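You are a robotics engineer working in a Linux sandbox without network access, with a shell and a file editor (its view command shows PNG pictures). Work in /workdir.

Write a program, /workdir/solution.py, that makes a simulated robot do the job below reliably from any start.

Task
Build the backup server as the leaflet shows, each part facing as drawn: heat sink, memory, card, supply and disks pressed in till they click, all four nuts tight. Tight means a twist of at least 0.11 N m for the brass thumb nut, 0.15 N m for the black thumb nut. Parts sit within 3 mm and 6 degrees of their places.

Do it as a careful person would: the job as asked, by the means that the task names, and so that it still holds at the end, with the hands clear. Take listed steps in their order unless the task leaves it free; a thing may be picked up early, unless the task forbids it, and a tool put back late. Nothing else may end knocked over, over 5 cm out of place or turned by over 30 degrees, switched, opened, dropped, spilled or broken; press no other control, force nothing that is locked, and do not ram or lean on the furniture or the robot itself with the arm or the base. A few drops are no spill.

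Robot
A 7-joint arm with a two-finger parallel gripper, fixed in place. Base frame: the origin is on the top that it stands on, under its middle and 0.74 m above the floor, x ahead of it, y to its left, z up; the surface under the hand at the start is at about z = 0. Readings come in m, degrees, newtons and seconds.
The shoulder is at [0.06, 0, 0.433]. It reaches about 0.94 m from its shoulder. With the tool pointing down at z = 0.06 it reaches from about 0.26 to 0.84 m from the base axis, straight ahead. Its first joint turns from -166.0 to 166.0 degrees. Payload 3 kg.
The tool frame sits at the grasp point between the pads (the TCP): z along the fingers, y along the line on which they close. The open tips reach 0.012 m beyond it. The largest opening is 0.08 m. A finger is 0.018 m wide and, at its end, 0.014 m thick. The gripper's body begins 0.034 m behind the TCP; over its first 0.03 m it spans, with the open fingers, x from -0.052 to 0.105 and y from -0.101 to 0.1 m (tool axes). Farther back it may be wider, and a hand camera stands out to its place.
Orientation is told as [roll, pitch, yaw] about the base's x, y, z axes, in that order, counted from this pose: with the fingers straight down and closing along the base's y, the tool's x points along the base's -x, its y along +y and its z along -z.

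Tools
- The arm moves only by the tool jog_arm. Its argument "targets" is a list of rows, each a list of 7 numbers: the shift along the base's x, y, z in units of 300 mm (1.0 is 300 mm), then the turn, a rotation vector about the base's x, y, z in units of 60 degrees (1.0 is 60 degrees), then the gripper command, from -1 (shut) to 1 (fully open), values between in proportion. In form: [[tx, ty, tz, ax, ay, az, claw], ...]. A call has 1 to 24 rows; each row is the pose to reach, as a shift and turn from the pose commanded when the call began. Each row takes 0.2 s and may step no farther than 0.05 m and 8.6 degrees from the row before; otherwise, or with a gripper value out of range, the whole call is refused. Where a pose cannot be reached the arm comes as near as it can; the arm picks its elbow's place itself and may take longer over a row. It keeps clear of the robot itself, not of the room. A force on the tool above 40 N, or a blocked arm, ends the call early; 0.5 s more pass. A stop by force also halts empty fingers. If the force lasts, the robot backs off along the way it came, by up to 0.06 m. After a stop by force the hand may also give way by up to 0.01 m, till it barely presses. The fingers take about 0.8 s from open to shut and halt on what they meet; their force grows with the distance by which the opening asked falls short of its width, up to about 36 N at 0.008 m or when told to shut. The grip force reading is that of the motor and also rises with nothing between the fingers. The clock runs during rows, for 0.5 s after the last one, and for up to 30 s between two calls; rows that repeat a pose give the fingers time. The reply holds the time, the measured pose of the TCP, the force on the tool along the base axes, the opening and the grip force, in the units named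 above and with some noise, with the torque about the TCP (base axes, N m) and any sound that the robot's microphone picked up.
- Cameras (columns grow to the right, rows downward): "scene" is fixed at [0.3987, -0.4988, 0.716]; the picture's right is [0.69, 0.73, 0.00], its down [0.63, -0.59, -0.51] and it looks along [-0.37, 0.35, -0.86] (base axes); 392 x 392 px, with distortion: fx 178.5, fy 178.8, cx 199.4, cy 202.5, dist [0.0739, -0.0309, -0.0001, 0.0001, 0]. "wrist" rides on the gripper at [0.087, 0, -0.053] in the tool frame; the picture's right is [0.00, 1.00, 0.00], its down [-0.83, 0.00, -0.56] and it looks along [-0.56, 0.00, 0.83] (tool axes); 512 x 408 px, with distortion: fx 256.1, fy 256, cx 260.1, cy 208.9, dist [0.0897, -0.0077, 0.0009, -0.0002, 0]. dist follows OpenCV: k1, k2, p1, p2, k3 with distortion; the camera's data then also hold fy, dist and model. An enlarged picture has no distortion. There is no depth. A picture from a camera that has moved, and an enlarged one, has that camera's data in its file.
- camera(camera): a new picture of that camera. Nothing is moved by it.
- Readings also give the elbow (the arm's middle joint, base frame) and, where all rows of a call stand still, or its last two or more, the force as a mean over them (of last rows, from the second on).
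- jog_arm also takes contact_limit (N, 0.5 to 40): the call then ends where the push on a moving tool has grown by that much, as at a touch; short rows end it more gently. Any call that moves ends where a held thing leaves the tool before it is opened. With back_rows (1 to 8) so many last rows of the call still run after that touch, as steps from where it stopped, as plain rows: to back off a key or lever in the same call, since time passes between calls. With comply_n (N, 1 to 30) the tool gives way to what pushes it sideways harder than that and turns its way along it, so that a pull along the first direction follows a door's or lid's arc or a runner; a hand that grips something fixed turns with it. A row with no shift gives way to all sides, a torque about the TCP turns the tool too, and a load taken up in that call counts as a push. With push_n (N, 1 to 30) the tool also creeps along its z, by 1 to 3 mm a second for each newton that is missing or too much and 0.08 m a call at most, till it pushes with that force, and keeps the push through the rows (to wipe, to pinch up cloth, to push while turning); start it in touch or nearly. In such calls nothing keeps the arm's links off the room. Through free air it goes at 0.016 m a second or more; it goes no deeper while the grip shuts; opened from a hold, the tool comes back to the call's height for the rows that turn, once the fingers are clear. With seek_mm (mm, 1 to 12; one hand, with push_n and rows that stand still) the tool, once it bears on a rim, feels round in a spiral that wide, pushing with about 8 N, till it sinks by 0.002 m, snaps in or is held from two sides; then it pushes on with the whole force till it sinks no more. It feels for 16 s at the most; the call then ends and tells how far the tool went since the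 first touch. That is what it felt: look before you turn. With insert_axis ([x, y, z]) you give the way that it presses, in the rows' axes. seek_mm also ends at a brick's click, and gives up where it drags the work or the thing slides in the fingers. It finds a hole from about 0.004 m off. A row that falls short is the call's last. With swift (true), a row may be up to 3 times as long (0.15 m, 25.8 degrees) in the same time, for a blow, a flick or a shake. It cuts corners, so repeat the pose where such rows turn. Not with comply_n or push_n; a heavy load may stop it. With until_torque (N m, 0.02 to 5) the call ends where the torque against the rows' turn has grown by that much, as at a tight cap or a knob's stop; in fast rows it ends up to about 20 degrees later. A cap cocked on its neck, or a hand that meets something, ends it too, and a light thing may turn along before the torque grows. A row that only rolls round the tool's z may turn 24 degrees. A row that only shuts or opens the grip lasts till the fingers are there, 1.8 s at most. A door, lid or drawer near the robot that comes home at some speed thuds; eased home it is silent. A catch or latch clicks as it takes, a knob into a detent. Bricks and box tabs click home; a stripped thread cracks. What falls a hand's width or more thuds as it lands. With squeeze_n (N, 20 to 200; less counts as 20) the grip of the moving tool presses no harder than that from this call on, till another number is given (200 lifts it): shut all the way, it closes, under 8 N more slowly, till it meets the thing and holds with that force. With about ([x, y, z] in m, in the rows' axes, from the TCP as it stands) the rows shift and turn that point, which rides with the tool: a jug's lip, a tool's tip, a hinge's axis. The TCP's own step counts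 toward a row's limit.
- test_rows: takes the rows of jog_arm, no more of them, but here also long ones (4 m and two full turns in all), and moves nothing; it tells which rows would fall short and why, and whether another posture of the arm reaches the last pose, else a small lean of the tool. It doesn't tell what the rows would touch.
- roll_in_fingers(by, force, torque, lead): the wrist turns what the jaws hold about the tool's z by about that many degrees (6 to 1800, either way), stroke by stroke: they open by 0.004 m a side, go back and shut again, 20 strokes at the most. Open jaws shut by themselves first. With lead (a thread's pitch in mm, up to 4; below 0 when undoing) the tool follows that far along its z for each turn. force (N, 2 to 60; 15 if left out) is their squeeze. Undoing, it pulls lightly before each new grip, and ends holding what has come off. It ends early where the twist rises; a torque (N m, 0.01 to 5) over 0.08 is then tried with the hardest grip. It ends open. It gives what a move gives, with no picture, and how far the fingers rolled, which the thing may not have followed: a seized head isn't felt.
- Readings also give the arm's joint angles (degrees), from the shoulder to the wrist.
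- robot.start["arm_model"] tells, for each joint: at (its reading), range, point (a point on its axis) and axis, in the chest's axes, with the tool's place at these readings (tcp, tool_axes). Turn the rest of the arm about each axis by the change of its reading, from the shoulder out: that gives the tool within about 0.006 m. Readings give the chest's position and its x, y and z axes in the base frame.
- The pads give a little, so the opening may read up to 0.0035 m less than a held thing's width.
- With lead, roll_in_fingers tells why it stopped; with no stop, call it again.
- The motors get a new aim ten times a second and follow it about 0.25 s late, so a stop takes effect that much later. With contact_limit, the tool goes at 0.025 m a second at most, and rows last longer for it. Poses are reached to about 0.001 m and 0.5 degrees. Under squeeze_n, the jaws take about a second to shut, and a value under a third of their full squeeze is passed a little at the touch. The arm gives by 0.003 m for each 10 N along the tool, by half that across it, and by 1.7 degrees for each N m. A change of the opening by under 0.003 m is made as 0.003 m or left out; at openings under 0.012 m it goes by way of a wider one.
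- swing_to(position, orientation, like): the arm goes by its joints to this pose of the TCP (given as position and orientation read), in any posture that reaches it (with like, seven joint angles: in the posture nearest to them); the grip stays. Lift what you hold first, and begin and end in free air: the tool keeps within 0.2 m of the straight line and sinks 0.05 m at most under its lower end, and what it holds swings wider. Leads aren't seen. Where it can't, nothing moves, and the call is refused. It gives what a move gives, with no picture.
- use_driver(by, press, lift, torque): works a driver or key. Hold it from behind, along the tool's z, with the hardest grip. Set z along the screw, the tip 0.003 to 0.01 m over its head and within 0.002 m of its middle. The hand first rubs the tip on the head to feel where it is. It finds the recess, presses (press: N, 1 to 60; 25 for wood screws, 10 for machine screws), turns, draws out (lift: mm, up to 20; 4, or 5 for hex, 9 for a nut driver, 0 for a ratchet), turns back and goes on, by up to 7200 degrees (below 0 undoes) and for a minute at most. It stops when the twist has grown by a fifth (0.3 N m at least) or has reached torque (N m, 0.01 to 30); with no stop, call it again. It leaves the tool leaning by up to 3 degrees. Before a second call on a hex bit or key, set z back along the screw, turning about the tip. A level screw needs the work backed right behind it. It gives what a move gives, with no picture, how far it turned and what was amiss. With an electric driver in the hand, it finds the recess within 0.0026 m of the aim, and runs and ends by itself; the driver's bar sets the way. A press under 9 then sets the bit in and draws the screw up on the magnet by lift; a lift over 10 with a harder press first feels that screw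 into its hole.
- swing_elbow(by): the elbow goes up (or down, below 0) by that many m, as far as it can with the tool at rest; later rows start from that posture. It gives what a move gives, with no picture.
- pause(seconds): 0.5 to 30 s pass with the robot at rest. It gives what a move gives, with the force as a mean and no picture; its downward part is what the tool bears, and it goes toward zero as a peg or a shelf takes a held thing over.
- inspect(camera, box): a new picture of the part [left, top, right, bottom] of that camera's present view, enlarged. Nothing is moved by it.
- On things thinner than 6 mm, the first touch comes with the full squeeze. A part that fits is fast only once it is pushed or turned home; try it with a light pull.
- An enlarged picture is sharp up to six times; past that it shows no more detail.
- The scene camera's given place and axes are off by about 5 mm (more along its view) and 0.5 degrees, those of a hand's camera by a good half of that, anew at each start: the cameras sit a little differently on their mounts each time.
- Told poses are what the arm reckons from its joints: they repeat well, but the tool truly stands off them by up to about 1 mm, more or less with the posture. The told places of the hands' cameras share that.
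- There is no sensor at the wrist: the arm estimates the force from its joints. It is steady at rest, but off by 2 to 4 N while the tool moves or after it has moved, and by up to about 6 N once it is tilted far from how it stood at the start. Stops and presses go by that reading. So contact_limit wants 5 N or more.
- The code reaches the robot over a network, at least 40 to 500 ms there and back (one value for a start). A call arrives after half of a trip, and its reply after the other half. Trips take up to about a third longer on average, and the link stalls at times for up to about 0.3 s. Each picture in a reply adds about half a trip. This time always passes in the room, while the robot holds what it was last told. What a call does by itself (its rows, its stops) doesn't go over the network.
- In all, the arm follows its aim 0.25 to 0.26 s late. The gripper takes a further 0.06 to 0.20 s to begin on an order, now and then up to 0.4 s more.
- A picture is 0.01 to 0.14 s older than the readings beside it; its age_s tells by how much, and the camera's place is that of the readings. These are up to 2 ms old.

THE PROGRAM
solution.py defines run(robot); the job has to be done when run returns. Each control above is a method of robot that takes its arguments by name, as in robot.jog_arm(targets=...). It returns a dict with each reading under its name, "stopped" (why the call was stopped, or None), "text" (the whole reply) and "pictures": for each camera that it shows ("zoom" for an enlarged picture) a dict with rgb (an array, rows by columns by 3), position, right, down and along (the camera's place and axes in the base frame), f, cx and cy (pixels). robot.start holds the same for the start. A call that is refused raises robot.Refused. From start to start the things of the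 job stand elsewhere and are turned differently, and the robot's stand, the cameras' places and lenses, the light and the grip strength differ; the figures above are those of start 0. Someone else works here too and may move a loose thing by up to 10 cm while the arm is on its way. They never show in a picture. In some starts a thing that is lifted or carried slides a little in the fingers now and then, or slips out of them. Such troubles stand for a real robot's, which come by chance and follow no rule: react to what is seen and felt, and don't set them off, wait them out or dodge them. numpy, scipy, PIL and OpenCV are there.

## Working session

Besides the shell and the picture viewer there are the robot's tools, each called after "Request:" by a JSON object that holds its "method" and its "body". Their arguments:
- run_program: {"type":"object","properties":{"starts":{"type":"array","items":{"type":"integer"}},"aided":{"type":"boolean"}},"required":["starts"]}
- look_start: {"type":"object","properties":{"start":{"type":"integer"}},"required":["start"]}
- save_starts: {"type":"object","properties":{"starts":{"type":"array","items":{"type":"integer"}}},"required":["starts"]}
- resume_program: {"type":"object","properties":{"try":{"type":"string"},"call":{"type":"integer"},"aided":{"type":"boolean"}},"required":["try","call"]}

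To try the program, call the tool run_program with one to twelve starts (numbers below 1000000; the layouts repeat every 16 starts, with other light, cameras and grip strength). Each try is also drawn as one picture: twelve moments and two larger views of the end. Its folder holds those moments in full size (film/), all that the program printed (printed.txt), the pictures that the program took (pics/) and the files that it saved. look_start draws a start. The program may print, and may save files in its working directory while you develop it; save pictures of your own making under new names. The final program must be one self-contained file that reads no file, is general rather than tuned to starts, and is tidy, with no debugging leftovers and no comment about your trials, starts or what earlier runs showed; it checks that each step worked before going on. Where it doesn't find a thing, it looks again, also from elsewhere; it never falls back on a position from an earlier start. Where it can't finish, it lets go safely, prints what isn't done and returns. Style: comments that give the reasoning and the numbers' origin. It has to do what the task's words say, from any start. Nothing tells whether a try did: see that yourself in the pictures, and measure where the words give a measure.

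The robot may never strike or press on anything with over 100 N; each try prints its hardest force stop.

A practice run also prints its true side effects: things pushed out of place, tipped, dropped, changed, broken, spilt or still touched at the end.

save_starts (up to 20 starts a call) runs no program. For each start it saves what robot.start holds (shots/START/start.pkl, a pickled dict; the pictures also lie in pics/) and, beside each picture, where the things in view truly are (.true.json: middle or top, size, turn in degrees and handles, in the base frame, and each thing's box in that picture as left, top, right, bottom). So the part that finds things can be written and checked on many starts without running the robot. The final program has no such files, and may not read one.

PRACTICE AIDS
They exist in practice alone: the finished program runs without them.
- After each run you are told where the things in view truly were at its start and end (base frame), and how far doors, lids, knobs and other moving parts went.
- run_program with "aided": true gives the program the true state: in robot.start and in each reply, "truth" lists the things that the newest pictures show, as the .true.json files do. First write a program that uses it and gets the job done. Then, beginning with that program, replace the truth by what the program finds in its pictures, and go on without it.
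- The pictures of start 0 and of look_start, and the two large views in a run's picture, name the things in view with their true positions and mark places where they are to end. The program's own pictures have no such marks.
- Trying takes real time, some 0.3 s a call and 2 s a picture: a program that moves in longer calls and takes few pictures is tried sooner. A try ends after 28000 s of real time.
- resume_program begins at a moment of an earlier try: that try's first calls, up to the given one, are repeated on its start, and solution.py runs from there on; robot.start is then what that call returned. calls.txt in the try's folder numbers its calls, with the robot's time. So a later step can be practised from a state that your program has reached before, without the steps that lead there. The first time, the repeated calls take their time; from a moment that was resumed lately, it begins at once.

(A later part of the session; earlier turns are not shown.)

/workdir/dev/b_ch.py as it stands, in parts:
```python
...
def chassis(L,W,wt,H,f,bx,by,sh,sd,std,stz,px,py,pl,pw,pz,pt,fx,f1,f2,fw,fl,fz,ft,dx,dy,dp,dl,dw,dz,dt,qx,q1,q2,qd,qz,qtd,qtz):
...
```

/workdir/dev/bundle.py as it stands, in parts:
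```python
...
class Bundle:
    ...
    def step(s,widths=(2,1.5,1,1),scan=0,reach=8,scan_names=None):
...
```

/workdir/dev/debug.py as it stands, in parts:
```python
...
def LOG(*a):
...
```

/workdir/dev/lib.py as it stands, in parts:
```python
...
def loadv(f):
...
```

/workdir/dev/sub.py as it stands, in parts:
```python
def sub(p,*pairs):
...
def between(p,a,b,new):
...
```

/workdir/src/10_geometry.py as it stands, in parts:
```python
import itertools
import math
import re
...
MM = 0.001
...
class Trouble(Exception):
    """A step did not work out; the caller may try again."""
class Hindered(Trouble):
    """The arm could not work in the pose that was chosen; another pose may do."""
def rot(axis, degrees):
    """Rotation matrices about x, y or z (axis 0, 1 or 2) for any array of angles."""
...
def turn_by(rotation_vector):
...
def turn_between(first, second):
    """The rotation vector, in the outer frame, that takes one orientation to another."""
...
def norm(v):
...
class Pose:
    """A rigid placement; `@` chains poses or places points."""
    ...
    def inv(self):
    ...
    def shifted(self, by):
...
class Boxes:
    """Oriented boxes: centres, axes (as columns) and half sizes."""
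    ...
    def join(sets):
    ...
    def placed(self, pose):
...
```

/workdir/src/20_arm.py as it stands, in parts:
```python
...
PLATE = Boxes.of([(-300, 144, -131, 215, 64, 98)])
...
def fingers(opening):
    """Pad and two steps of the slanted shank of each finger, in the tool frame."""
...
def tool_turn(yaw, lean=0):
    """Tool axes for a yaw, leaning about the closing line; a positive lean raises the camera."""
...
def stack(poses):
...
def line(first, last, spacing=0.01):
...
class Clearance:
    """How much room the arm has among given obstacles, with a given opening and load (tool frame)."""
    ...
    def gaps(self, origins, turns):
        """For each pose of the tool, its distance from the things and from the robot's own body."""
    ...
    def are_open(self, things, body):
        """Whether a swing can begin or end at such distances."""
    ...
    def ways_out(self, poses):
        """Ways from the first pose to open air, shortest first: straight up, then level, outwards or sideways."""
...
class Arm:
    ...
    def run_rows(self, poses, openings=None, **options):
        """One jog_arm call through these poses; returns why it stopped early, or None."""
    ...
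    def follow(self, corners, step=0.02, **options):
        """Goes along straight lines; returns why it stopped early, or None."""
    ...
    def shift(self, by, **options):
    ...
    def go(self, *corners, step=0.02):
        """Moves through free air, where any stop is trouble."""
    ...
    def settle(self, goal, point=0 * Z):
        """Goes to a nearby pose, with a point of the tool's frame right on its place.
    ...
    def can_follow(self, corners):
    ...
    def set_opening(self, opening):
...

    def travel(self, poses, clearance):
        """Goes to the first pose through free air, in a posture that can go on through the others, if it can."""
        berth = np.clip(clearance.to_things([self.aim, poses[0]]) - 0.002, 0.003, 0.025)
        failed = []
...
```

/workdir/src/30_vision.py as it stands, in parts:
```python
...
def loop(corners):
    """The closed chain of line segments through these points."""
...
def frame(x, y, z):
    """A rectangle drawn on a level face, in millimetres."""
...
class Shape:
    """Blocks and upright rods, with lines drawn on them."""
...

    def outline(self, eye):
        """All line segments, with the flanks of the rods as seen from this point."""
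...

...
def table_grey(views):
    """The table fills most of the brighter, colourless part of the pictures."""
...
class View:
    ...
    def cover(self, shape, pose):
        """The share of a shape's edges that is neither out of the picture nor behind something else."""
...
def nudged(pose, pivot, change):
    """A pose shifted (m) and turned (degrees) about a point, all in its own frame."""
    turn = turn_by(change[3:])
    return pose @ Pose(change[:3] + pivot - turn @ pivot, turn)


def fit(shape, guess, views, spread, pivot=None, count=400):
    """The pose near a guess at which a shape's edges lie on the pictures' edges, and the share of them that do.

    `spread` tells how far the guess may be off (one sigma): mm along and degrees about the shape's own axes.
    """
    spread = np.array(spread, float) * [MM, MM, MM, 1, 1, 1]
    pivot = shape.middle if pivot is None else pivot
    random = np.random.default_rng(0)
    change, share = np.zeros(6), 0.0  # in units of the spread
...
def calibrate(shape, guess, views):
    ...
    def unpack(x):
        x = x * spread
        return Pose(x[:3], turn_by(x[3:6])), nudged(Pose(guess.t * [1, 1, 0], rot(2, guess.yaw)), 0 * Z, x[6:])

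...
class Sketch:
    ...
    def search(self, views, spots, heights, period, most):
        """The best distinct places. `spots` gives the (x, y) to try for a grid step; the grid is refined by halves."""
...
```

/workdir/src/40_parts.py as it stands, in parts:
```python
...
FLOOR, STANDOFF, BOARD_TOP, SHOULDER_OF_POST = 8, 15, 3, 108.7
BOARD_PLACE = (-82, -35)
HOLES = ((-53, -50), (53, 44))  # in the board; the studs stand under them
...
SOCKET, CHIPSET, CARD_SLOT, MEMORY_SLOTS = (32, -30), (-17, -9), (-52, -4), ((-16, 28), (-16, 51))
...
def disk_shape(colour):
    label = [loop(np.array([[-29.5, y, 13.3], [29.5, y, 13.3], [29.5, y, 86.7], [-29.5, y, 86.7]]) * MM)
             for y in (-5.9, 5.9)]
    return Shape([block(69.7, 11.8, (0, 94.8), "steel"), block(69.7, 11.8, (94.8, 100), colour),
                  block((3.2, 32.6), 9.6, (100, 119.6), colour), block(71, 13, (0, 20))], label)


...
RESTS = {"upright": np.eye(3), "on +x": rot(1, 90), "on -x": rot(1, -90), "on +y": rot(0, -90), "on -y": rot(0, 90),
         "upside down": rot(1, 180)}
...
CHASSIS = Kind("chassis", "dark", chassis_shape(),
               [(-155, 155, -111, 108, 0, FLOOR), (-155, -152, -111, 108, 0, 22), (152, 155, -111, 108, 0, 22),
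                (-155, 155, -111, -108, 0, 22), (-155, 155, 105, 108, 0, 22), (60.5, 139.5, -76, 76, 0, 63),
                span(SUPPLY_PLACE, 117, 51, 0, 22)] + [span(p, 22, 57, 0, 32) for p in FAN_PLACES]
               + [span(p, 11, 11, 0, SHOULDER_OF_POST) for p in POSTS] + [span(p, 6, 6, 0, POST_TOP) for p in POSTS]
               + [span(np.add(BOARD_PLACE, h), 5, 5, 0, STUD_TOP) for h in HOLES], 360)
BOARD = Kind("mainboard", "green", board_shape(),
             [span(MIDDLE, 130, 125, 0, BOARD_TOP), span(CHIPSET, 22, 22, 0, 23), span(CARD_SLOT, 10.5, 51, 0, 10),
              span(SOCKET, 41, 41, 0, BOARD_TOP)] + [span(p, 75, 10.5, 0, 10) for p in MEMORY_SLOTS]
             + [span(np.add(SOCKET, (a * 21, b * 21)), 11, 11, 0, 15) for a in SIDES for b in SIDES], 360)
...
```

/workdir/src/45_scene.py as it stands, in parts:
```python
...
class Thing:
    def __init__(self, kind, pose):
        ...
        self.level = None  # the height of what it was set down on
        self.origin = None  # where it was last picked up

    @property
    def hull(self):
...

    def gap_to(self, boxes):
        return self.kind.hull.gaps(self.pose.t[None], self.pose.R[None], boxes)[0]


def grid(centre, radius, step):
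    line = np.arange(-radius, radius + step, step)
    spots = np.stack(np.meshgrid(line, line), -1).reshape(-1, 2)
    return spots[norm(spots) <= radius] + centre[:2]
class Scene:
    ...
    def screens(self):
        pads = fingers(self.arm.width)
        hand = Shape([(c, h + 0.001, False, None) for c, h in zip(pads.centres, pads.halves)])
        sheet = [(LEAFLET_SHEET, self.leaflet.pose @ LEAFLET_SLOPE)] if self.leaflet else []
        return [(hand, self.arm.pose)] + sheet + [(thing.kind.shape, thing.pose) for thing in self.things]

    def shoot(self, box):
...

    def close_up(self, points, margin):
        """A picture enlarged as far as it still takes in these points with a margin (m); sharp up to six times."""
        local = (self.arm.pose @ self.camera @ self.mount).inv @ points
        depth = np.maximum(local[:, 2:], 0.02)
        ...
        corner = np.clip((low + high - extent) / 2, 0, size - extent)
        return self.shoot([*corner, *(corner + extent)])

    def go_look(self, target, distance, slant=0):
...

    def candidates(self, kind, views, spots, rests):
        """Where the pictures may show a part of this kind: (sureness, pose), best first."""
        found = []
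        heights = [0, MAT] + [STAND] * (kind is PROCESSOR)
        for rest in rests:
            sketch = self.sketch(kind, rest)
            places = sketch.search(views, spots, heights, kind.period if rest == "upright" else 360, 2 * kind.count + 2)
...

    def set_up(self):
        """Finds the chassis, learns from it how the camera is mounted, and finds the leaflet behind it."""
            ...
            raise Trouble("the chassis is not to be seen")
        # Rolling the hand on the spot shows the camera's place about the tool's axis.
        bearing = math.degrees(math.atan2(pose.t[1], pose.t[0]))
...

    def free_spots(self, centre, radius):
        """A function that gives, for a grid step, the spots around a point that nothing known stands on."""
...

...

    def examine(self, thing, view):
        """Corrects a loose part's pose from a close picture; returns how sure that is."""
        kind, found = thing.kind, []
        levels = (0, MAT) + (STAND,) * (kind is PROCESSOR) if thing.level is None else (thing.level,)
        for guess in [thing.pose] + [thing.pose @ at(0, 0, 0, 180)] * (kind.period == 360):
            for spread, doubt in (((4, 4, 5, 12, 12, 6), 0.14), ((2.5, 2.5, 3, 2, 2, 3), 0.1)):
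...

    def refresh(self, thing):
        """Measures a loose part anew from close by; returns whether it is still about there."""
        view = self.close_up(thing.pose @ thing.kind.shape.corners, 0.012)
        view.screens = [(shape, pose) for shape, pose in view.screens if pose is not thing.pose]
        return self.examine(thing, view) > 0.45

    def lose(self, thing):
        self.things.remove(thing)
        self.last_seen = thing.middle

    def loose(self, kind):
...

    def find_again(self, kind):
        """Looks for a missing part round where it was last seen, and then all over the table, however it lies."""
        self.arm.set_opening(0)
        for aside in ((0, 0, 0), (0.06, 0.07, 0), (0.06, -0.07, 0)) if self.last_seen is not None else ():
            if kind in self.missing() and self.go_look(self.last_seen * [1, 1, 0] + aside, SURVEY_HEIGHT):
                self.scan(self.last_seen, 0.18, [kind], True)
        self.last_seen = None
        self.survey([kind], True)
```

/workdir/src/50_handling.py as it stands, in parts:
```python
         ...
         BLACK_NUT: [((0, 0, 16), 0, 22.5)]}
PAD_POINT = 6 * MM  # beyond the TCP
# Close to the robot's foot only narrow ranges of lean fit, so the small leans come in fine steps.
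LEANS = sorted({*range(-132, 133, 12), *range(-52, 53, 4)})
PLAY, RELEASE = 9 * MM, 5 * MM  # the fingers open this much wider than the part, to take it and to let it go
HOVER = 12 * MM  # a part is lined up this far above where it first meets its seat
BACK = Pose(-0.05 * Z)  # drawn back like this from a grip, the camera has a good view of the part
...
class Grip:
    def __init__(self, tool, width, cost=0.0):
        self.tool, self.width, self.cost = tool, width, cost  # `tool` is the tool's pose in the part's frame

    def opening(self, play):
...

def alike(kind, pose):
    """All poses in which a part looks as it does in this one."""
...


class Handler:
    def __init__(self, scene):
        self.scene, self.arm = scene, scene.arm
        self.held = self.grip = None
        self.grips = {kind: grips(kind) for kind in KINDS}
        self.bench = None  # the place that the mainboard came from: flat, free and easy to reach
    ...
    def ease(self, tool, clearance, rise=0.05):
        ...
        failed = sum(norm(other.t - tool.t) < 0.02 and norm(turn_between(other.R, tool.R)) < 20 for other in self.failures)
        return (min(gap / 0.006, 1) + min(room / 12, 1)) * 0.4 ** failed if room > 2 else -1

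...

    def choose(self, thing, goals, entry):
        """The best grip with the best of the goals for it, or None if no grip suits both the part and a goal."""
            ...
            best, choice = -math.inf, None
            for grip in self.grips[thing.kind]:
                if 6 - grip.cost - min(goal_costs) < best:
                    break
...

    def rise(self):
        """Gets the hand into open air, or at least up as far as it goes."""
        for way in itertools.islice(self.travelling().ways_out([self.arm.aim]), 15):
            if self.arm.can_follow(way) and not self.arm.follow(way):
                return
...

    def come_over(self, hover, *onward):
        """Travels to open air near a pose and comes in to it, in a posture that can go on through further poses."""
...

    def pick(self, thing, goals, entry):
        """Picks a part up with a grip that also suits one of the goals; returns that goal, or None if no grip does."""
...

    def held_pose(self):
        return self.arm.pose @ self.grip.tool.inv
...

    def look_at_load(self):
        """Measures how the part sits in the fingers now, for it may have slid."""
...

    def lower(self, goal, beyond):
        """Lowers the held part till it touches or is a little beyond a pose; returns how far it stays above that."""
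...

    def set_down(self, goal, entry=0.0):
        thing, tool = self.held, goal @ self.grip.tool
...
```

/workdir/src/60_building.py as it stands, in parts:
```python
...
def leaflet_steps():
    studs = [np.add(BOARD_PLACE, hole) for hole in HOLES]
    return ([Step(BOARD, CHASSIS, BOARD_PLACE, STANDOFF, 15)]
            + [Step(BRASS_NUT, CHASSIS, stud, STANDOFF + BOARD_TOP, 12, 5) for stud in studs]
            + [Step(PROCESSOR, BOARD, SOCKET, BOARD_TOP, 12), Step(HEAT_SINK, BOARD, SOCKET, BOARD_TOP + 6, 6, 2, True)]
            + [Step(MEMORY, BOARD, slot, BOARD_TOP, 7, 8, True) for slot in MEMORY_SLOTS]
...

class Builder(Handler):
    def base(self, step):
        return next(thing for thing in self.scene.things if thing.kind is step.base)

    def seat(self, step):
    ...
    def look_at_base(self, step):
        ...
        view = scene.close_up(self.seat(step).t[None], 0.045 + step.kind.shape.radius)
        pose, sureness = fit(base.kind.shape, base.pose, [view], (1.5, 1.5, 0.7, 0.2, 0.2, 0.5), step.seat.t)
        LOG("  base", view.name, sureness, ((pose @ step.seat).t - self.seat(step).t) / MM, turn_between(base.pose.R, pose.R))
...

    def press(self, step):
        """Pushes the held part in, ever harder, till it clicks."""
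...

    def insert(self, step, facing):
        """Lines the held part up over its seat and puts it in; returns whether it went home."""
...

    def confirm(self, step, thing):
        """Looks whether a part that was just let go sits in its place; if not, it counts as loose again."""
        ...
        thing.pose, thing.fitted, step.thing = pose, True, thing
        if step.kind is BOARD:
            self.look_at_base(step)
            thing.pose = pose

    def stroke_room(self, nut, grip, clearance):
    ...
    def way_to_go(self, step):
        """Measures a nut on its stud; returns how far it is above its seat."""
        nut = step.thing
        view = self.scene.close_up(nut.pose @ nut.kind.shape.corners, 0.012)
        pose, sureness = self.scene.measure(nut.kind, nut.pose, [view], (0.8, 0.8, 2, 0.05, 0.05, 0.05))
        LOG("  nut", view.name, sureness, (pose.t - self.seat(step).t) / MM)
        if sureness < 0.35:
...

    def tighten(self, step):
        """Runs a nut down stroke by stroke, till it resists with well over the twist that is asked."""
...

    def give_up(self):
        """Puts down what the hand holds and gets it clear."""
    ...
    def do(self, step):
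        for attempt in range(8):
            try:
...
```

```bash
cd /workdir; cp -r src src_033
cat > /tmp/e1.py <<'E'
exec(open('/workdir/dev/sub.py').read())
A='/workdir/src/20_arm.py'; V='/workdir/src/30_vision.py'; P='/workdir/src/40_parts.py'; S='/workdir/src/45_scene.py'
sub(A,('''    def travel(self, poses, clearance):
        """Goes to the first pose through free air, in a posture that can go on through the others, if it can."""
''','''    def rise(self, clearance):
        """Gets the hand into open air, or at least up as far as it goes."""
        if clearance.are_open(*clearance.gaps(*stack([self.aim])))[0]:
            return
        for way in itertools.islice(clearance.ways_out([self.aim]), 15):
            if self.can_follow(way) and not self.follow(way):
                return
        self.shift(0.04 * Z, step=0.01)

    def travel(self, poses, clearance):
        """Goes to the first pose through free air, in a posture that can go on through the others, if it can."""
        self.rise(clearance)
'''))
sub(V,('''    """A pose shifted (m) and turned (degrees) about a point, all in its own frame."""
    turn = turn_by(change[3:])
    return pose @ Pose(change[:3] + pivot - turn @ pivot, turn)
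''','''    """A pose shifted (m) and turned (degrees) along and about the axes of a pivot, which is given in its frame."""
    return pose @ pivot @ Pose(change[:3], turn_by(change[3:])) @ pivot.inv
'''),
("mm along and degrees about the shape's own axes.","mm along and degrees about the pivot's axes."),
("    pivot = shape.middle if pivot is None else pivot\n","    pivot = pivot or Pose(shape.middle)\n"),
("rot(2, guess.yaw)), 0 * Z, x[6:])","rot(2, guess.yaw)), Pose(), x[6:])"))
sub(P,('''    label = [loop(np.array([[-29.5, y, 13.3], [29.5, y, 13.3], [29.5, y, 86.7], [-29.5, y, 86.7]]) * MM)
             for y in (-5.9, 5.9)]
''','''    label = [loop(np.array([[-29.5, -5.9, 13.3], [29.5, -5.9, 13.3], [29.5, -5.9, 86.7], [-29.5, -5.9, 86.7]]) * MM)]
'''))
sub(S,
('''        self.origin = None  # where it was last picked up
''','''        self.home = None  # where it first stood upright, which may be a holder
'''),
('''    def gap_to(self, boxes):
        return self.kind.hull.gaps(self.pose.t[None], self.pose.R[None], boxes)[0]
''','''    def gap_to(self, boxes):
        return self.kind.hull.gaps(self.pose.t[None], self.pose.R[None], boxes)[0]

    def overlaps(self, other):
        """Whether two parts reach into each other by more than errors of measuring explain."""
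        return self.gap_to(other.hull) < (-0.002 if other.kind is self.kind else -0.005)
'''),
('''        pads = fingers(self.arm.width)
        hand = Shape([(c, h + 0.001, False, None) for c, h in zip(pads.centres, pads.halves)])
        sheet = [(LEAFLET_SHEET, self.leaflet.pose @ LEAFLET_SLOPE)] if self.leaflet else []
        return [(hand, self.arm.pose)] + sheet + [(thing.kind.shape, thing.pose) for thing in self.things]
''','''        hand, plate = (Shape([(c, h + 0.001, False, None) for c, h in zip(boxes.centres, boxes.halves)])
                       for boxes in (fingers(self.arm.width), PLATE))
        sheet = [(LEAFLET_SHEET, self.leaflet.pose @ LEAFLET_SLOPE)] if self.leaflet else []
        return [(hand, self.arm.pose), (plate, Pose())] + sheet + [(t.kind.shape, t.pose) for t in self.things]
'''),
('''    def candidates(self, kind, views, spots, rests):
        """Where the pictures may show a part of this kind: (sureness, pose), best first."""
        found = []
        heights = [0, MAT] + [STAND] * (kind is PROCESSOR)
        for rest in rests:
''','''    def candidates(self, kind, views, spots, fallen):
        """Where the pictures may show a part of this kind: (sureness, pose), best first."""
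        found = []
        heights = [0, MAT] + ([STAND, 0.045] if fallen else [STAND] * (kind is PROCESSOR))
        for rest in kind.rests if fallen else kind.usual_rests:
'''))
between(S,'    def set_up(self):','        # Rolling the hand on the spot','''    def find_chassis(self):
        """Looks ahead and to both sides till it sees the chassis; returns its pose and the pictures."""
        views = []
        for bearing in (0, -35, 35, -70, 70):
            if self.go_look(rot(2, bearing) @ [0.35, 0, 0], 0.42):
                views.append(self.wide())
                if self.chassis is None:
                    self.white = table_grey(views)
                for view in views:
                    view.white, view.screens = self.white, view.screens[:2]
                sketch = self.sketch(CHASSIS, "upright")
                places = sketch.search(views, lambda step: grid(np.array([0.3, 0]), 0.3, step), [0], 360, 3)
                found = [fit(CHASSIS.shape, sketch.pose(p), views[-1:], (4, 4, 3, 0.4, 0.4, 1)) for p in places]
                pose, share = max(found, key=lambda entry: entry[1], default=(None, 0))
                LOG("chassis", [round(f[1], 2) for f in found])
                if share > (0.45 if self.chassis is None else 0.35):  # later on, parts hide much of it
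                    return pose, views
        raise Trouble("the chassis is not to be seen")

    def move_build(self, change):
        for thing in self.things:
            if thing.fitted:
                thing.pose = change @ thing.pose

    def set_up(self):
        """Finds the chassis, learns from it how the camera is mounted, and finds the leaflet behind it."""
        self.arm.set_opening(0)
        pose, views = self.find_chassis()
''')
between(S,'    def free_spots(self','    def examine(self','''    def free_spots(self, centre, radius, fallen):
        """A function that gives, for a grid step, the spots to try around a point; only a fallen part lies on others."""
        taken = Boxes.join([t.hull for t in self.things if not fallen] + [LEAFLET_GROUND.placed(self.leaflet.pose)])

        def spots(step):
            places = grid(centre, radius, step)
            offsets = np.pad(places[:, None] - taken.centres[:, :2], ((0, 0), (0, 0), (0, 1)))
            return places[(abs(np.einsum("kji,nkj->nki", taken.axes, offsets)) > taken.halves + 0.004).any(2).all(1)]
        return spots

    def has_room(self, thing):
        return thing.lowest > -0.006 and not any(map(thing.overlaps, self.things + [self.leaflet]))

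    def scan(self, centre, radius, kinds, fallen):
        """Looks for the missing parts from where the camera is, and checks each in an enlarged picture."""
        views = self.quarters()
        for kind in kinds:
            known, tried = -1, []
            while kind in self.missing() and known < len(self.things):  # one find may bring out another behind it
                known = len(self.things)
                for promise, guess in self.candidates(kind, views, self.free_spots(centre, radius, fallen), fallen):
                    thing = Thing(kind, guess)
                    if (promise < 0.45 or kind not in self.missing() or not self.has_room(thing) or len(tried) > 9
                            or any(norm(middle - thing.middle) < 0.004 for middle in tried)):
                        continue
                    tried.append(thing.middle)
                    view = self.close_up(guess @ kind.shape.corners, 0.01)
                    sureness = self.examine(thing, view) * view.cover(kind.shape, thing.pose) ** 0.5
                    LOG("  %s %s %.2f %.2f" % (view.name, kind.name, promise, sureness), (thing.middle / MM).round(), round(thing.pose.yaw), round(thing.pose.tilt), self.has_room(thing))
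                    if sureness > 0.5 and sureness * promise > 0.36 and self.has_room(thing):
                        self.things.append(thing)
                        for view in views:
                            view.screens.append((kind.shape, thing.pose))

    def levels(self, thing):
        """The heights at which a loose part may rest: table, mat or stand, or the top of something below it."""
        if thing.level is not None:
            return [thing.level]
        others = Boxes.join([other.hull for other in self.things if other is not thing])
        offsets = np.einsum("kji,kj->ki", others.axes, (thing.middle - others.centres) * [1, 1, 0])
        tops = others.centres[:, 2] + (abs(others.axes[:, 2]) * others.halves).sum(1)
        below = (abs(offsets) < others.halves + 0.003).all(1) & (abs(tops - thing.lowest) < 0.02)
        return [0, MAT] + [STAND] * (thing.kind is PROCESSOR) + list(tops[below])

''')
sub(S,('''        kind, found = thing.kind, []
        levels = (0, MAT) + (STAND,) * (kind is PROCESSOR) if thing.level is None else (thing.level,)
''','''        kind, found, levels = thing.kind, [], self.levels(thing)
'''),
('''    def lose(self, thing):
''','''    def look_again(self, thing):
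        """Looks at a loose part from farther off, in case glare or a poor angle hid it."""
        return any(self.go_look(thing.middle, 0.25, slant) and self.refresh(thing) for slant in (35, 5))

    def lose(self, thing):
'''),
('''        self.last_seen = thing.middle
''','''        self.last_seen = thing
'''))
between(S,'    def find_again(self','@@END','''    def find_again(self, kind):
        """Looks for a missing part round where it was last seen, and then all over the table, however it lies."""
        self.arm.set_opening(0)
        lost = self.last_seen if self.last_seen and self.last_seen.kind is kind else None
        for aside, slant in (((0, 0, 0), 10), ((0.05, 0.07, 0), 0), ((0.05, -0.07, 0), 25)) if lost else ():
            if kind in self.missing() and self.go_look(lost.middle * [1, 1, 0] + aside, 0.32, slant):
                self.scan(lost.middle, 0.18, [kind], True)
        self.survey([kind], True)
        if lost and kind not in self.missing():
            self.things[-1].home, self.last_seen = lost.home, None
''') if False else None
s=open(S).read(); i=s.index('    def find_again(self')
open(S,'w').write(s[:i]+'''    def find_again(self, kind):
        """Looks for a missing part round where it was last seen, and then all over the table, however it lies."""
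        self.arm.set_opening(0)
        lost = self.last_seen if self.last_seen and self.last_seen.kind is kind else None
        for aside, slant in (((0, 0, 0), 10), ((0.05, 0.07, 0), 0), ((0.05, -0.07, 0), 25)) if lost else ():
            if kind in self.missing() and self.go_look(lost.middle * [1, 1, 0] + aside, 0.32, slant):
                self.scan(lost.middle, 0.18, [kind], True)
        self.survey([kind], True)
        if lost and kind not in self.missing():
            self.things[-1].home, self.last_seen = lost.home, None


''')
E
cat dev/sub.py; python3 /tmp/e1.py; tail -c 300 src/45_scene.py
```

```text
def sub(p,*pairs):
    p='/workdir/'+p; s=open(p).read()
    for a,b in pairs:
        assert s.count(a)==1,(p,a,s.count(a))
        s=s.replace(a,b)
    open(p,'w').write(s)
def between(p,a,b,new):
    p='/workdir/'+p; s=open(p).read(); assert s.count(a)==1,(a,s.count(a))
    i=s.index(a); j=s.index(b,i) if b else len(s)
    open(p,'w').write(s[:i]+new+s[j:])
0.07, 0), (0.06, -0.07, 0)) if self.last_seen is not None else ():
            if kind in self.missing() and self.go_look(self.last_seen * [1, 1, 0] + aside, SURVEY_HEIGHT):
                self.scan(self.last_seen, 0.18, [kind], True)
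        self.last_seen = None
        self.survey([kind], True)Traceback (most recent call last):
  File "/tmp/e1.py", line 3, in <module>
    sub(A,('''    def travel(self, poses, clearance):
    ~~~^^^^^^^^^^^^^^^^^^^^^^^^^^^^^^^^^^^^^^^^^^^^^^
            """Goes to the first pose through free air, in a posture that can go on through the others, if it can."""
            ^^^^^^^^^^^^^^^^^^^^^^^^^^^^^^^^^^^^^^^^^^^^^^^^^^^^^^^^^^^^^^^^^^^^^^^^^^^^^^^^^^^^^^^^^^^^^^^^^^^^^^^^^
    ...<11 lines>...
            self.rise(clearance)
            ^^^^^^^^^^^^^^^^^^^^
    '''))
    ^^^^^
  File "<string>", line 2, in sub
FileNotFoundError: [Errno 2] No such file or directory: '/workdir//workdir/src/20_arm.py'
```

```bash
cd /workdir; sed -i "s#'/workdir/src/#'src/#g" /tmp/e1.py; python3 /tmp/e1.py
cat > /tmp/e2.py <<'E'
exec(open('/workdir/dev/sub.py').read())
V='src/30_vision.py'; H='src/50_handling.py'; B='src/60_building.py'
sub(V,('''    def outline(self, eye):''','''    def extent(self, direction):
        """How far the shape reaches against and along a direction."""
        square, round_ = self.halves @ abs(direction), self.halves[:, ::2] @ [norm(direction[:2]), abs(direction[2])]
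        reach = np.where(self.is_round, round_, square)
        return (self.centres @ direction - reach).min(), (self.centres @ direction + reach).max()

    def outline(self, eye):'''))
sub(H,('HOVER = 12 * MM  # a part is lined up this far above where it first meets its seat','HOVER = 22 * MM  # a part is lined up this far above where it first meets its seat, in case it has slid down'),
('''    def __init__(self, tool, width, cost=0.0):
        self.tool, self.width, self.cost = tool, width, cost  # `tool` is the tool's pose in the part's frame
''','''    """The tool's pose in a part's frame, and the width there. The opening may read less than that by `give`."""

    def __init__(self, tool, width, cost=0.0, give=0.0045):
        self.tool, self.width, self.cost, self.give = tool, width, cost, give
'''),
('''def alike(kind, pose):''','''def rough_grips(thing):
    """Grips from above on a part however it lies, good enough to move it or to turn it over."""
    flat, upright = thing.flattened()
    first, found = math.degrees(math.atan2(*flat.pose.R[1::-1, np.argmin(upright)])), []
    for turn in range(0, 360, 90 if thing.kind.period else 15):
        axes = flat.pose.R.T @ rot(2, first + turn)  # along the pads, along the closing line and up, in the part's frame
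        low, high = np.array([thing.kind.shape.extent(axis) for axis in axes.T]).T
        size = high - low
        depth = min(size[2] - 0.0013, 0.017)
        for lean, aside in itertools.product(ROUGH_LEANS, (0, -0.27, 0.27)) if size[1] < WIDEST else ():
            # The tips' lowest corner goes that deep, and the middle of what the pads then cover goes on the spot.
            R, corner = tool_turn(0, lean), np.array([-9 * np.sign(lean), 0, 12]) * MM
            inwards = R @ (PAD_POINT * Z - corner)
            place = (low + high) / 2 + aside * size * X - min(1, depth / 2 / inwards[2]) * inwards
            tool = Pose(R=axes) @ Pose([*place[:2], high[2] - depth] - R @ corner, R)
            askew = turn % 90 and not upright[2]
            found.append(Grip(tool, size[1], 1.8 + abs(lean) / 60 + 1.5 * abs(aside) + bool(askew), size[1] / 2.5))
    return found


def quarter_turns(kind, turn):
    """How many turns about a closing line bring a part upright from a rest. Upside down counts as the worst."""
    up = np.argmax(abs(turn[2]))
    if up == 2:
        return 0 if turn[2, 2] > 0 else 3
    return 1 if (kind.shape.high - kind.shape.low)[1 - up] < WIDEST else 2


def alike(kind, pose):'''),
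('''PLAY, RELEASE =''','''ROUGH_LEANS = (0, 12, -12, 20, -20, 30, 38, 42, -36, 52, -52, 66)
WIDEST = 0.073  # what the fingers can take with some play
PLAY, RELEASE ='''),
("        self.held = self.grip = None\n","        self.held = self.grip = self.taken = None  # `taken` is the tool's pose on the part when it last moved there\n"),
("+ min(room / 12, 1)) * 0.4 ** failed if room > 2 else -1","+ min(room / 12, 1)) * 0.35 ** failed if room > 2 and failed < 3 else -1"),
("    def choose(self, thing, goals, entry):","    def choose(self, thing, options, goals, entry):"),
("            for grip in self.grips[thing.kind]:\n                if 6","            for grip in options:\n                if 6"),
)
between(H,'    def rise(self):','    def come_over','''    def rise(self):
        self.arm.rise(self.travelling())

''')
between(H,'    def pick(self, thing','    def held_pose','''    def pick(self, thing, goals, entry, roughly=False):
        """Picks a part up with a grip that also suits one of the goals; returns that goal, or None if no grip does."""
        arm, scene, kind = self.arm, self.scene, thing.kind
        seen_from_afar = False
        for _ in range(4):
            options = sorted(self.grips[kind] + (rough_grips(thing) if roughly else []), key=lambda grip: grip.cost)
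            choice = self.choose(thing, options, goals, entry)
            if not choice:
                return None
            grip, goal = choice
            arm.set_opening(grip.opening(PLAY))
            planned = thing.pose @ grip.tool
            self.come_over(planned @ BACK, planned)
            if not scene.refresh(thing) and not seen_from_afar:
                seen_from_afar = scene.look_again(thing)
                if not seen_from_afar:
                    scene.lose(thing)
                    raise Trouble("the " + kind.name + " is no longer where it was")
                continue
            tool = thing.pose @ grip.tool
            LOG("pick", kind.name, "off plan", (tool.t - planned.t) / MM, turn_between(planned.R, tool.R))
            if (norm(tool.t - planned.t) < 0.01 and norm(turn_between(planned.R, tool.R)) < 8
                    and self.ease(tool.shifted(0.0005 * Z), Clearance(scene.obstacles(thing), arm.opening)) > 0):
                break
            self.rise()
        else:
            raise Hindered("the " + kind.name + " is not seen the same way twice")
        arm.settle(tool @ Pose(-0.02 * Z))
        # A part that lies flat offers so little that the tips go down till they touch the ground.
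        to_ground = 0.003 * Z * (thing.middle[2] - thing.lowest < 0.0025)
        stopped = arm.shift(tool.t - arm.pose.t - to_ground, step=0.004, contact_limit=TOUCH)
        if stopped and norm(tool.t - arm.pose.t) > 0.003:
            self.back_off()
            raise Hindered("the fingers met something beside the " + kind.name)
        arm.set_opening(0)
        LOG("  gripped", arm.width / MM, (arm.pose.t - tool.t) / MM)
        if not -grip.give < arm.width - grip.width < 0.003:
            arm.set_opening(grip.opening(PLAY))
            self.back_off()
            raise Hindered("the fingers did not close on the " + kind.name)
        if thing.home is None and thing.pose.tilt < 5:
            thing.home = thing.pose
        self.bench = self.bench or thing.home
        self.held, self.taken, thing.level = thing, thing.pose.inv @ arm.pose, None
        self.grip = Grip(self.taken, grip.width)
        arm.go(arm.aim.shifted(0.025 * Z), step=0.006)
        self.check_load()
        self.rise()
        return goal

''')
between(H,'    def look_at_load(self):','    def lower(self','''    def look_at_load(self, in_doubt=False):
        """Measures how the part sits in the fingers now; returns whether it could."""
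        self.check_load()
        thing, kind, pads = self.held, self.held.kind, self.taken @ Pose(PAD_POINT * Z)
        before = thing.pose = self.arm.pose @ self.taken.inv
        view = self.scene.close_up(before @ kind.shape.corners, 0.018, thing)
        pose, sureness = self.scene.measure(kind, before, [view], (0.7, 0.7, 0.5, 0.7, 0.8, 1.1), pads)
        LOG("  load", view.name, sureness, (before.inv @ pose).t / MM, turn_between(np.eye(3), (before.inv @ pose).R))
        # Between the pads a part can only slide in their plane (mm) and turn about the closing line.
        slides = itertools.product((0, -6, 6), (0, 5, 10, 15, 20, -5), (0, -10, 10, -20, 20))
        to_beat, in_sight = sureness + 0.06, view.cover(kind.shape, before) + 0.01
        for x, z, turn in slides if in_doubt or sureness < 0.58 else [(0, 0, 0)]:
            guess = nudged(before, pads, np.array([x * MM, 0, z * MM, 0, turn, 0]))
            slid, share = self.scene.measure(kind, guess, [view], (3, 1.2, 3, 1.5, 5, 2.5), pads)
            merit = share * min(1, 0.1 + view.cover(kind.shape, slid) / in_sight) - 0.002 * norm(slid.t - before.t) / MM
            if merit > max(to_beat, 0.4):
                pose, sureness, to_beat, self.taken = slid, share, merit, slid.inv @ self.arm.pose
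                LOG("  slid", sureness, (before.inv @ pose).t / MM, turn_between(np.eye(3), (before.inv @ pose).R))
        if sureness > 0.35:
            thing.pose, self.grip = pose, Grip(pose.inv @ self.arm.pose, self.grip.width)
        return sureness > 0.35

    def ease_with_load(self, goals, entry):
        """The goal that suits the present grip best, and its ease."""
        clearance = Clearance(self.scene.obstacles(self.held), self.grip.opening(RELEASE))
        return max(((self.ease(goal @ self.grip.tool, clearance, entry + 0.03), goal) for goal in goals),
                   key=lambda option: option[0])

    def feel_in(self, goal):
        """Lets a part that stands on a rim feel for its hole; returns how far it then stays above a pose."""
        self.arm.run_rows([self.arm.aim] * 4, push_n=9, seek_mm=4, insert_axis=[0, 0, -1])
        LOG("  felt", (self.held_pose().t - goal.t) / MM, self.arm.force, self.arm.reply["text"][-230:].replace("\\n", " "))
        self.check_load()
        return (self.held_pose().t - goal.t)[2]

''')
between(H,'    def set_down(self',None,'''    def set_down(self, goal, entry):
        """Sets the held part down for a new grip; `entry` is the depth of the holder there, if any."""
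        thing, tool = self.held, goal @ self.grip.tool
        self.come_over(tool.shifted((entry + HOVER) * Z), tool)
        self.look_at_load()
        self.arm.settle((goal @ self.grip.tool).shifted((entry + 0.006) * Z), self.grip.tool.inv.t)
        short = self.lower(goal, 0.004)
        if entry and short > 0.004:
            short = self.feel_in(goal)
        if short > (0.004 if entry else 0.008):
            self.arm.shift(HOVER * Z, step=0.005)
            raise Hindered("the " + thing.kind.name + " does not come down where it should")
        self.release()
        thing.level = Thing(thing.kind, goal).lowest
        self.rise()

    def stopovers(self, thing):
        """Where to set a part down for a better grip, as poses and their entry: righted if possible, else as it lies."""
        kind, scene = thing.kind, self.scene
        others = [other for other in scene.things if other is not thing]
        if kind in HOLDER_DEPTHS and thing.home:
            yield alike(kind, thing.home), HOLDER_DEPTHS[kind]
        # With a small part, the hand turned on its side only clears the table if the part rests on something tall.
        tops = [other.pose @ (other.kind.shape.high * Z) for other in others
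                if other.kind in (SUPPLY, HEAT_SINK) and other.pose.tilt < 8 and kind.shape.radius < 0.04]
        spots = [self.bench @ (x * X) for x in (0, 0.04, -0.04) if self.bench]
        spots = [spot for spot in spots if all(norm((other.middle - spot)[:2]) > 0.04 for other in others)][:1]
        lying, thin = thing.flattened()[0].pose.R, kind in (MEMORY, CARD)  # thin parts do not stand on an edge
        turns = [RESTS[rest] for rest in kind.rests
                 if quarter_turns(kind, RESTS[rest]) < quarter_turns(kind, lying) and not thin]
        turns = sorted(turns, key=lambda turn: quarter_turns(kind, turn)) + [lying] * (not thin or abs(lying[2, 2]) < 0.5)
        for turn, point in itertools.product(turns, tops + spots if thin else spots + tops):
            resting = [Thing(kind, Pose(R=rot(2, yaw) @ turn)) for yaw in range(0, 360, 15)]
            yield [part.pose.shifted(point - [*part.middle[:2], part.lowest]) for part in resting], 0

    def put_back(self):
        """Gets rid of the held part: at a stopover, or else right below the hand."""
        self.held.pose = self.held_pose()
        for poses, entry in self.stopovers(self.held):
            ease, goal = self.ease_with_load(poses, entry)
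            if ease > 0:
                try:
                    return self.set_down(goal, entry)
                except Hindered:
                    self.check_load()
        self.rise()
        self.arm.shift(-self.arm.pose.t * Z, step=0.004, contact_limit=TOUCH)
        self.release()
        self.rise()

    def fetch(self, thing, goals, entry):
        """Gets a part into the fingers in a grip that suits one of the goals, setting it down in between if need be."""
        visited = []
        for _ in range(6):
            goal = self.pick(thing, goals, entry)
            if goal:
                return goal
            visited.append(Thing(thing.kind, thing.pose))
            for poses, depth in self.stopovers(thing):
                poses = [pose for pose in poses if not any(
                    norm(pose @ thing.kind.shape.middle - before.middle) < 0.01
                    and norm(turn_between(pose.R, before.pose.R)) < 55 for before in visited)]
                stopover = poses and self.pick(thing, poses, depth, True)
                if stopover:
                    self.set_down(stopover, depth)
                    break
            else:
                break
        raise Trouble("no grip suits the " + thing.kind.name)


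''')
sub(H,("PAD_POINT = 6","HOLDER_DEPTHS = {MEMORY: 7 * MM, CARD: 7 * MM, **dict.fromkeys(DISKS.values(), 20 * MM)}  # of the holders on the mats\nPAD_POINT = 6"))
S='src/45_scene.py'
sub(S,('''    def close_up(self, points, margin):
        """A picture enlarged as far as it still takes in these points with a margin (m); sharp up to six times."""
''','''    def close_up(self, points, margin, sought=None):
        """A picture enlarged as far as it still takes in these points with a margin (m); sharp up to six times."""
'''),
('''        return self.shoot([*corner, *(corner + extent)])
''','''        view = self.shoot([*corner, *(corner + extent)])
        # The part that is sought may have moved, so it hides nothing at its old place.
        view.screens = [(shape, pose) for shape, pose in view.screens if not sought or pose is not sought.pose]
        return view
'''),
('''        view = self.close_up(thing.pose @ thing.kind.shape.corners, 0.012)
        view.screens = [(shape, pose) for shape, pose in view.screens if pose is not thing.pose]
        return self.examine(thing, view) > 0.45
''','''        return self.examine(thing, self.close_up(thing.pose @ thing.kind.shape.corners, 0.012, thing)) > 0.45
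'''))
E
python3 /tmp/e2.py; export OPENBLAS_NUM_THREADS=1; cat > /tmp/t.py <<'E'
exec(open('/workdir/dev/lib.py').read())
plate=Shape([(c,h+0.001,False,None) for c,h in zip(PLATE.centres,PLATE.halves)])
for r,n in (('033_start9',55),('033_start4',65),('033_start13',93),('033_start8',57),('033_start1',55)):
    v=loadv(f'/workdir/runs/{r}/v{n:03d}.pkl'); v.screens.append((plate,Pose()))
    ch=v.things[0]; bd=[t for t in v.things if t.kind is BOARD][0]
    stud=min((ch.pose@(np.r_[np.add(BOARD_PLACE,h),18]*MM) for h in HOLES),key=lambda p:norm(p-v.tool.t))
    for t in (ch,bd):
        p,s=fit(t.kind.shape,t.pose,[v],(1.5,1.5,0.7,0.2,0.2,0.5),Pose(t.pose.inv@stud))
        print(r,t.kind.name,round(s,2),((p@t.pose.inv)@stud-stud)/MM,turn_between(t.pose.R,p.R),end=' | ')
    print()
E
python3 /tmp/t.py
```

```text
033_start9 chassis 0.72 [-1.934  1.    -0.811] [ 0.31   0.068 -0.007] | 033_start9 mainboard 0.67 [-0.15   0.951  0.112] [ 0.265 -0.159 -0.079] | 
033_start4 chassis 0.79 [-1.672 -0.087 -0.395] [ 0.189  0.163 -0.11 ] | 033_start4 mainboard 0.65 [-0.106 -0.088  0.264] [ 0.002 -0.098 -0.   ] | 
033_start13 chassis 0.6 [1.225 0.113 0.073] [ 0.007  0.014 -0.288] | 033_start13 mainboard 0.46 [ 0.019  0.142 -0.242] [-0.009 -0.072 -0.102] | 
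033_start8 chassis 0.76 [-0.777 -1.85   0.695] [ 0.143 -0.034 -0.125] | 033_start8 mainboard 0.64 [-0.86  -0.876 -0.111] [0.05  0.063 0.04 ] | 
033_start1 chassis 0.66 [-0.39  -0.617  0.235] [-0.121 -0.259  0.348] | 033_start1 mainboard 0.65 [-0.41  -0.229  0.092] [ 0.022 -0.013 -0.011] | 
```

```bash
cd /workdir; cat > /tmp/e3.py <<'E'
exec(open('/workdir/dev/sub.py').read())
B='src/60_building.py'
sub(B,('''    studs = [np.add(BOARD_PLACE, hole) for hole in HOLES]
''',''),
("Step(BRASS_NUT, CHASSIS, stud, STANDOFF + BOARD_TOP, 12, 5) for stud in studs]","Step(BRASS_NUT, BOARD, hole, BOARD_TOP, 12, 5) for hole in HOLES]"),
("Step(PROCESSOR, BOARD, SOCKET, BOARD_TOP, 12), Step","Step(PROCESSOR, BOARD, SOCKET, BOARD_TOP, 12, 2.5)]  # the fingertips come to rest on the socket's rim\n            + [Step"),
("class Builder(Handler):\n","class Builder(Handler):\n    base_is_lost = False\n\n"))
between(B,'        pose, sureness = fit(base.kind.shape, base.pose','    def press(self','''        near, far = (fit(base.kind.shape, base.pose, [view], (shift, shift, 0.7, 0.2, 0.2, shift / 3), Pose(step.seat.t))
                     for shift in (1.5, 5))
        pose, sureness = far if far[1] > near[1] + 0.05 else near
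        LOG("  base", view.name, near[1], far[1], ((pose @ step.seat).t - self.seat(step).t) / MM, turn_between(base.pose.R, pose.R))
        if sureness < 0.33:
            self.base_is_lost = True
            raise Hindered("the " + base.kind.name + " is not seen where it was")
        scene.move_build(pose @ base.pose.inv)

''')
between(B,'    def insert(self','    def confirm(self','''    def insert(self, step, facing, again):
        """Lines the held part up over its seat and puts it in; returns whether it went home."""
        arm, taken = self.arm, self.taken
        if not self.look_at_load(again):
            raise Hindered("the " + step.kind.name + " is not seen in the fingers")
        self.look_at_base(step)
        goal = self.seat(step) @ facing
        if taken is not self.taken and self.ease_with_load([goal], step.entry)[0] < 0:
            raise Hindered("the " + step.kind.name + " has slid in the fingers")
        arm.settle((goal @ self.grip.tool).shifted((step.entry + 0.004) * Z), self.grip.tool.inv.t)
        arm.heard = ""
        short, allowed = self.lower(goal, 0.002), step.slack + (0.003 if step.clicks else 0.002)
        if "snap" not in arm.heard and (short > allowed or again and step.clicks):
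            short = self.feel_in(goal)
        return short < allowed and (not step.clicks or self.press(step))

    def put_in(self, step):
        arm, scene, kind = self.arm, self.scene, step.kind
        goals = alike(kind, self.seat(step))
        if self.held:
            ease, goal = self.ease_with_load(goals, step.entry)
            if ease < 0.25:  # as good as that is a pose that has failed twice
                self.put_back()
        if not self.held:
            if kind in scene.missing():
                scene.find_again(kind)
            if not scene.loose(kind):
                raise Trouble("the " + kind.name + " is not to be found")
            # A part that has fallen over may be in the way of the others, so it goes first.
            choices = sorted(scene.loose(kind), key=lambda thing: (thing.attempts // 2, -round(thing.pose.tilt / 10)))
            choices[0].attempts += 1
            goal = self.fetch(choices[0], goals, step.entry)
        thing, facing, tool = self.held, self.seat(step).inv @ goal, goal @ self.grip.tool
        hover = tool.shifted((step.entry + HOVER) * Z)
        self.come_over(hover, tool)
        for again in (False, True, True):
            if self.insert(step, facing, again):
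                break
            arm.go(arm.aim.shifted((hover.t - arm.aim.t) * Z), step=0.005)
        else:
            raise Hindered("the " + kind.name + " does not go in")
        self.release()
        thing.pose = (self.seat(step) @ facing).shifted(step.slack * Z * (kind in PITCH))
        self.confirm(step, thing)
        self.rise()

''')
sub(B,('''                self.rise()
                scene.go_look(thing.middle, 0.25)
''','''                scene.go_look(thing.middle, 0.25, 25)
                self.look_at_base(step)
'''),
('''        if step.kind is BOARD:
            self.look_at_base(step)
            thing.pose = pose
''',''),
('''        nut = step.thing
        view = self.scene.close_up(nut.pose @ nut.kind.shape.corners, 0.012)
''','''        nut = step.thing
        self.look_at_base(step)
        view = self.scene.close_up(nut.pose @ nut.kind.shape.corners, 0.012)
'''))
between(B,'    def tighten(self','    def give_up(self','''    def strokes(self, nut, grip, room, way):
        """Takes a nut and gives it a series of strokes; yields how far each went and whether it ended by torque."""
        arm, opening = self.arm, self.arm.opening

        def tool(angle, height=0.0):
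            return nut.pose @ Pose(height * Z, rot(2, angle)) @ grip.tool

        def arc(first, last, height=0.0):
            return [tool(angle, height) for angle in np.linspace(first, last, 2 + int(abs(last - first) / 8.4))]

        arm.settle(tool(0) @ Pose(-0.015 * Z))
        angle = 0
        try:
            if arm.follow([tool(0).shifted(arm.aim.t - arm.pose.t)], step=0.004, contact_limit=TOUCH):
                raise Hindered("the fingers met something beside the " + nut.kind.name)
            for _ in range(16):  # then it is time to look again, for the chassis may creep
                back = [arm.aim] + arc(angle, room) + [tool(room)] * 2  # open, turn back, wait, shut
                stopped = arm.run_rows(back, [opening] * (len(back) - 1) + [0])
                angle = -turn_between(arm.pose.R, tool(0).R)[2]
                if stopped:  # letting go of a nut under strain can jolt the arm
                    arm.set_opening(opening)
                    continue
                if abs(arm.width - grip.width) > 0.004:
                    raise Hindered("the fingers did not close on the " + nut.kind.name)
                before = arm.pose
                stopped = arm.run_rows(arc(room, -room, -0.0005)[1:], until_torque=TIGHT[nut.kind] + TORQUE_DOUBT)
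                stroke, by_torque = -turn_between(before.R, arm.pose.R)[2], "torque" in (stopped or "")
                LOG("   ", 0, round(stroke), arm.reply["wrist_torque"][2], arm.force, arm.width / MM, stopped and stopped[:60])
                sunk = min(stroke / 360 * PITCH[nut.kind], way)
                angle, way, nut.pose = angle - stroke, way - sunk, nut.pose.shifted(-sunk * Z)
                if stopped and not by_torque and stroke < room:
                    raise Hindered("the arm stopped in a stroke: " + stopped)
                yield stroke, by_torque
        finally:
            arm.set_opening(opening)
            arm.run_rows(arc(angle, 0))
            self.back_off()

    def tighten(self, step):
        """Runs a nut down stroke by stroke, till it resists with well over the twist that is asked."""
        nut, opening = step.thing, self.grips[step.kind][0].opening(7 * MM)
        way = max((nut.pose.t - self.seat(step).t)[2], 0)
        nut.pose = Pose(nut.pose.t, rot(2, nut.pose.yaw))
        grip, room = self.turning_grip(nut, way, Clearance(self.scene.obstacles(nut), opening))
        tools = [nut.pose @ Pose(height * Z, rot(2, angle)) @ grip.tool
                 for height, angle in ((0, 0), (0, room), (0, -room), (-way, -room), (-way, room))]
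        self.arm.set_opening(opening)
        self.come_over(tools[0] @ BACK, *tools)
        # The work ends after three stops by torque, or two turns beyond the reckoned way: then the pads have been
        # slipping on a seated nut, which takes 0.25 N m or more at the full squeeze.
        left, stops = way / PITCH[nut.kind] * 360 + 720, []
        while left > 0 and sum(stops[-5:]) < 3:
            count = len(stops)
            with contextlib.closing(self.strokes(nut, grip, room, self.way_to_go(step))) as series:
                for stroke, by_torque in series:
                    left -= stroke
                    stops.append(by_torque)
                    if left <= 0 or sum(stops[-5:]) >= 3:
                        break
            if len(stops) == count:
                raise Hindered("the hand cannot turn about the " + nut.kind.name)
        # A height shows best from the side.
        if self.way_to_go(step) > 0.001 and not (self.scene.go_look(nut.middle, 0.24, 35) and self.way_to_go(step) < 0.0015):
            raise Trouble("the " + nut.kind.name + " is not down on its seat yet")
        self.rise()

    def recover(self):
        """Gets the hand clear after trouble, and takes in what has changed."""
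        if self.has_dropped():
            self.held.pose = self.held_pose()
            self.scene.lose(self.held)
            self.held = None
        self.rise()
        if self.base_is_lost:
            if self.held:
                self.put_back()
            self.scene.move_build(self.scene.find_chassis()[0] @ self.scene.chassis.pose.inv)
            self.base_is_lost = False

''')
sub('src/10_geometry.py',('import itertools\n','import contextlib\nimport itertools\n'))
sub('src/45_scene.py',("        self.home = None  # where it first stood upright, which may be a holder\n","        self.home = None  # where it first stood upright, which may be a holder\n        self.attempts = 0  # at fetching it\n"))
sub(B,("        for attempt in range(8):","        for attempt in range(10):"))
E
python3 /tmp/e3.py; cat dev/t_plan.py
```

```text
exec(open('/workdir/dev/lib.py').read())
# usage: t_plan.py run checkpoint : plans all grips offline
s=load_state(sys.argv[1],sys.argv[2]); b=Builder(s); FakeArm.can_reach=lambda *a:True; b.bench=next(t.pose for t in s.things if t.kind is BOARD)
if len(sys.argv)>3:
    d=np.array([float(sys.argv[3]),0,0])*MM; s.chassis.pose=s.chassis.pose.shifted(d); s.leaflet.pose=s.leaflet.pose.shifted(d)
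for step in leaflet_steps():
    loose=s.loose(step.kind)
    if not loose: print('missing',step.kind.name); continue
    t=min(loose,key=lambda t:t.pose.tilt); t0=time.time()
    if t.pose.tilt>30: t.pose=b.bench
    c=b.choose(t,alike(step.kind,b.seat(step)),step.entry)
    if not c: print('NO GRIP',step.kind.name)
    t.pose=b.seat(step); t.fitted=True
    if step.kind in PITCH:
        try: t.pose=t.pose.shifted(step.slack*Z); b.turning_grip(t,step.slack,Clearance(s.obstacles(t),b.grips[t.kind][0].opening(7*MM)))
        except Trouble as e: print(e)
    if time.time()-t0>2: print('   t',time.time()-t0)
```

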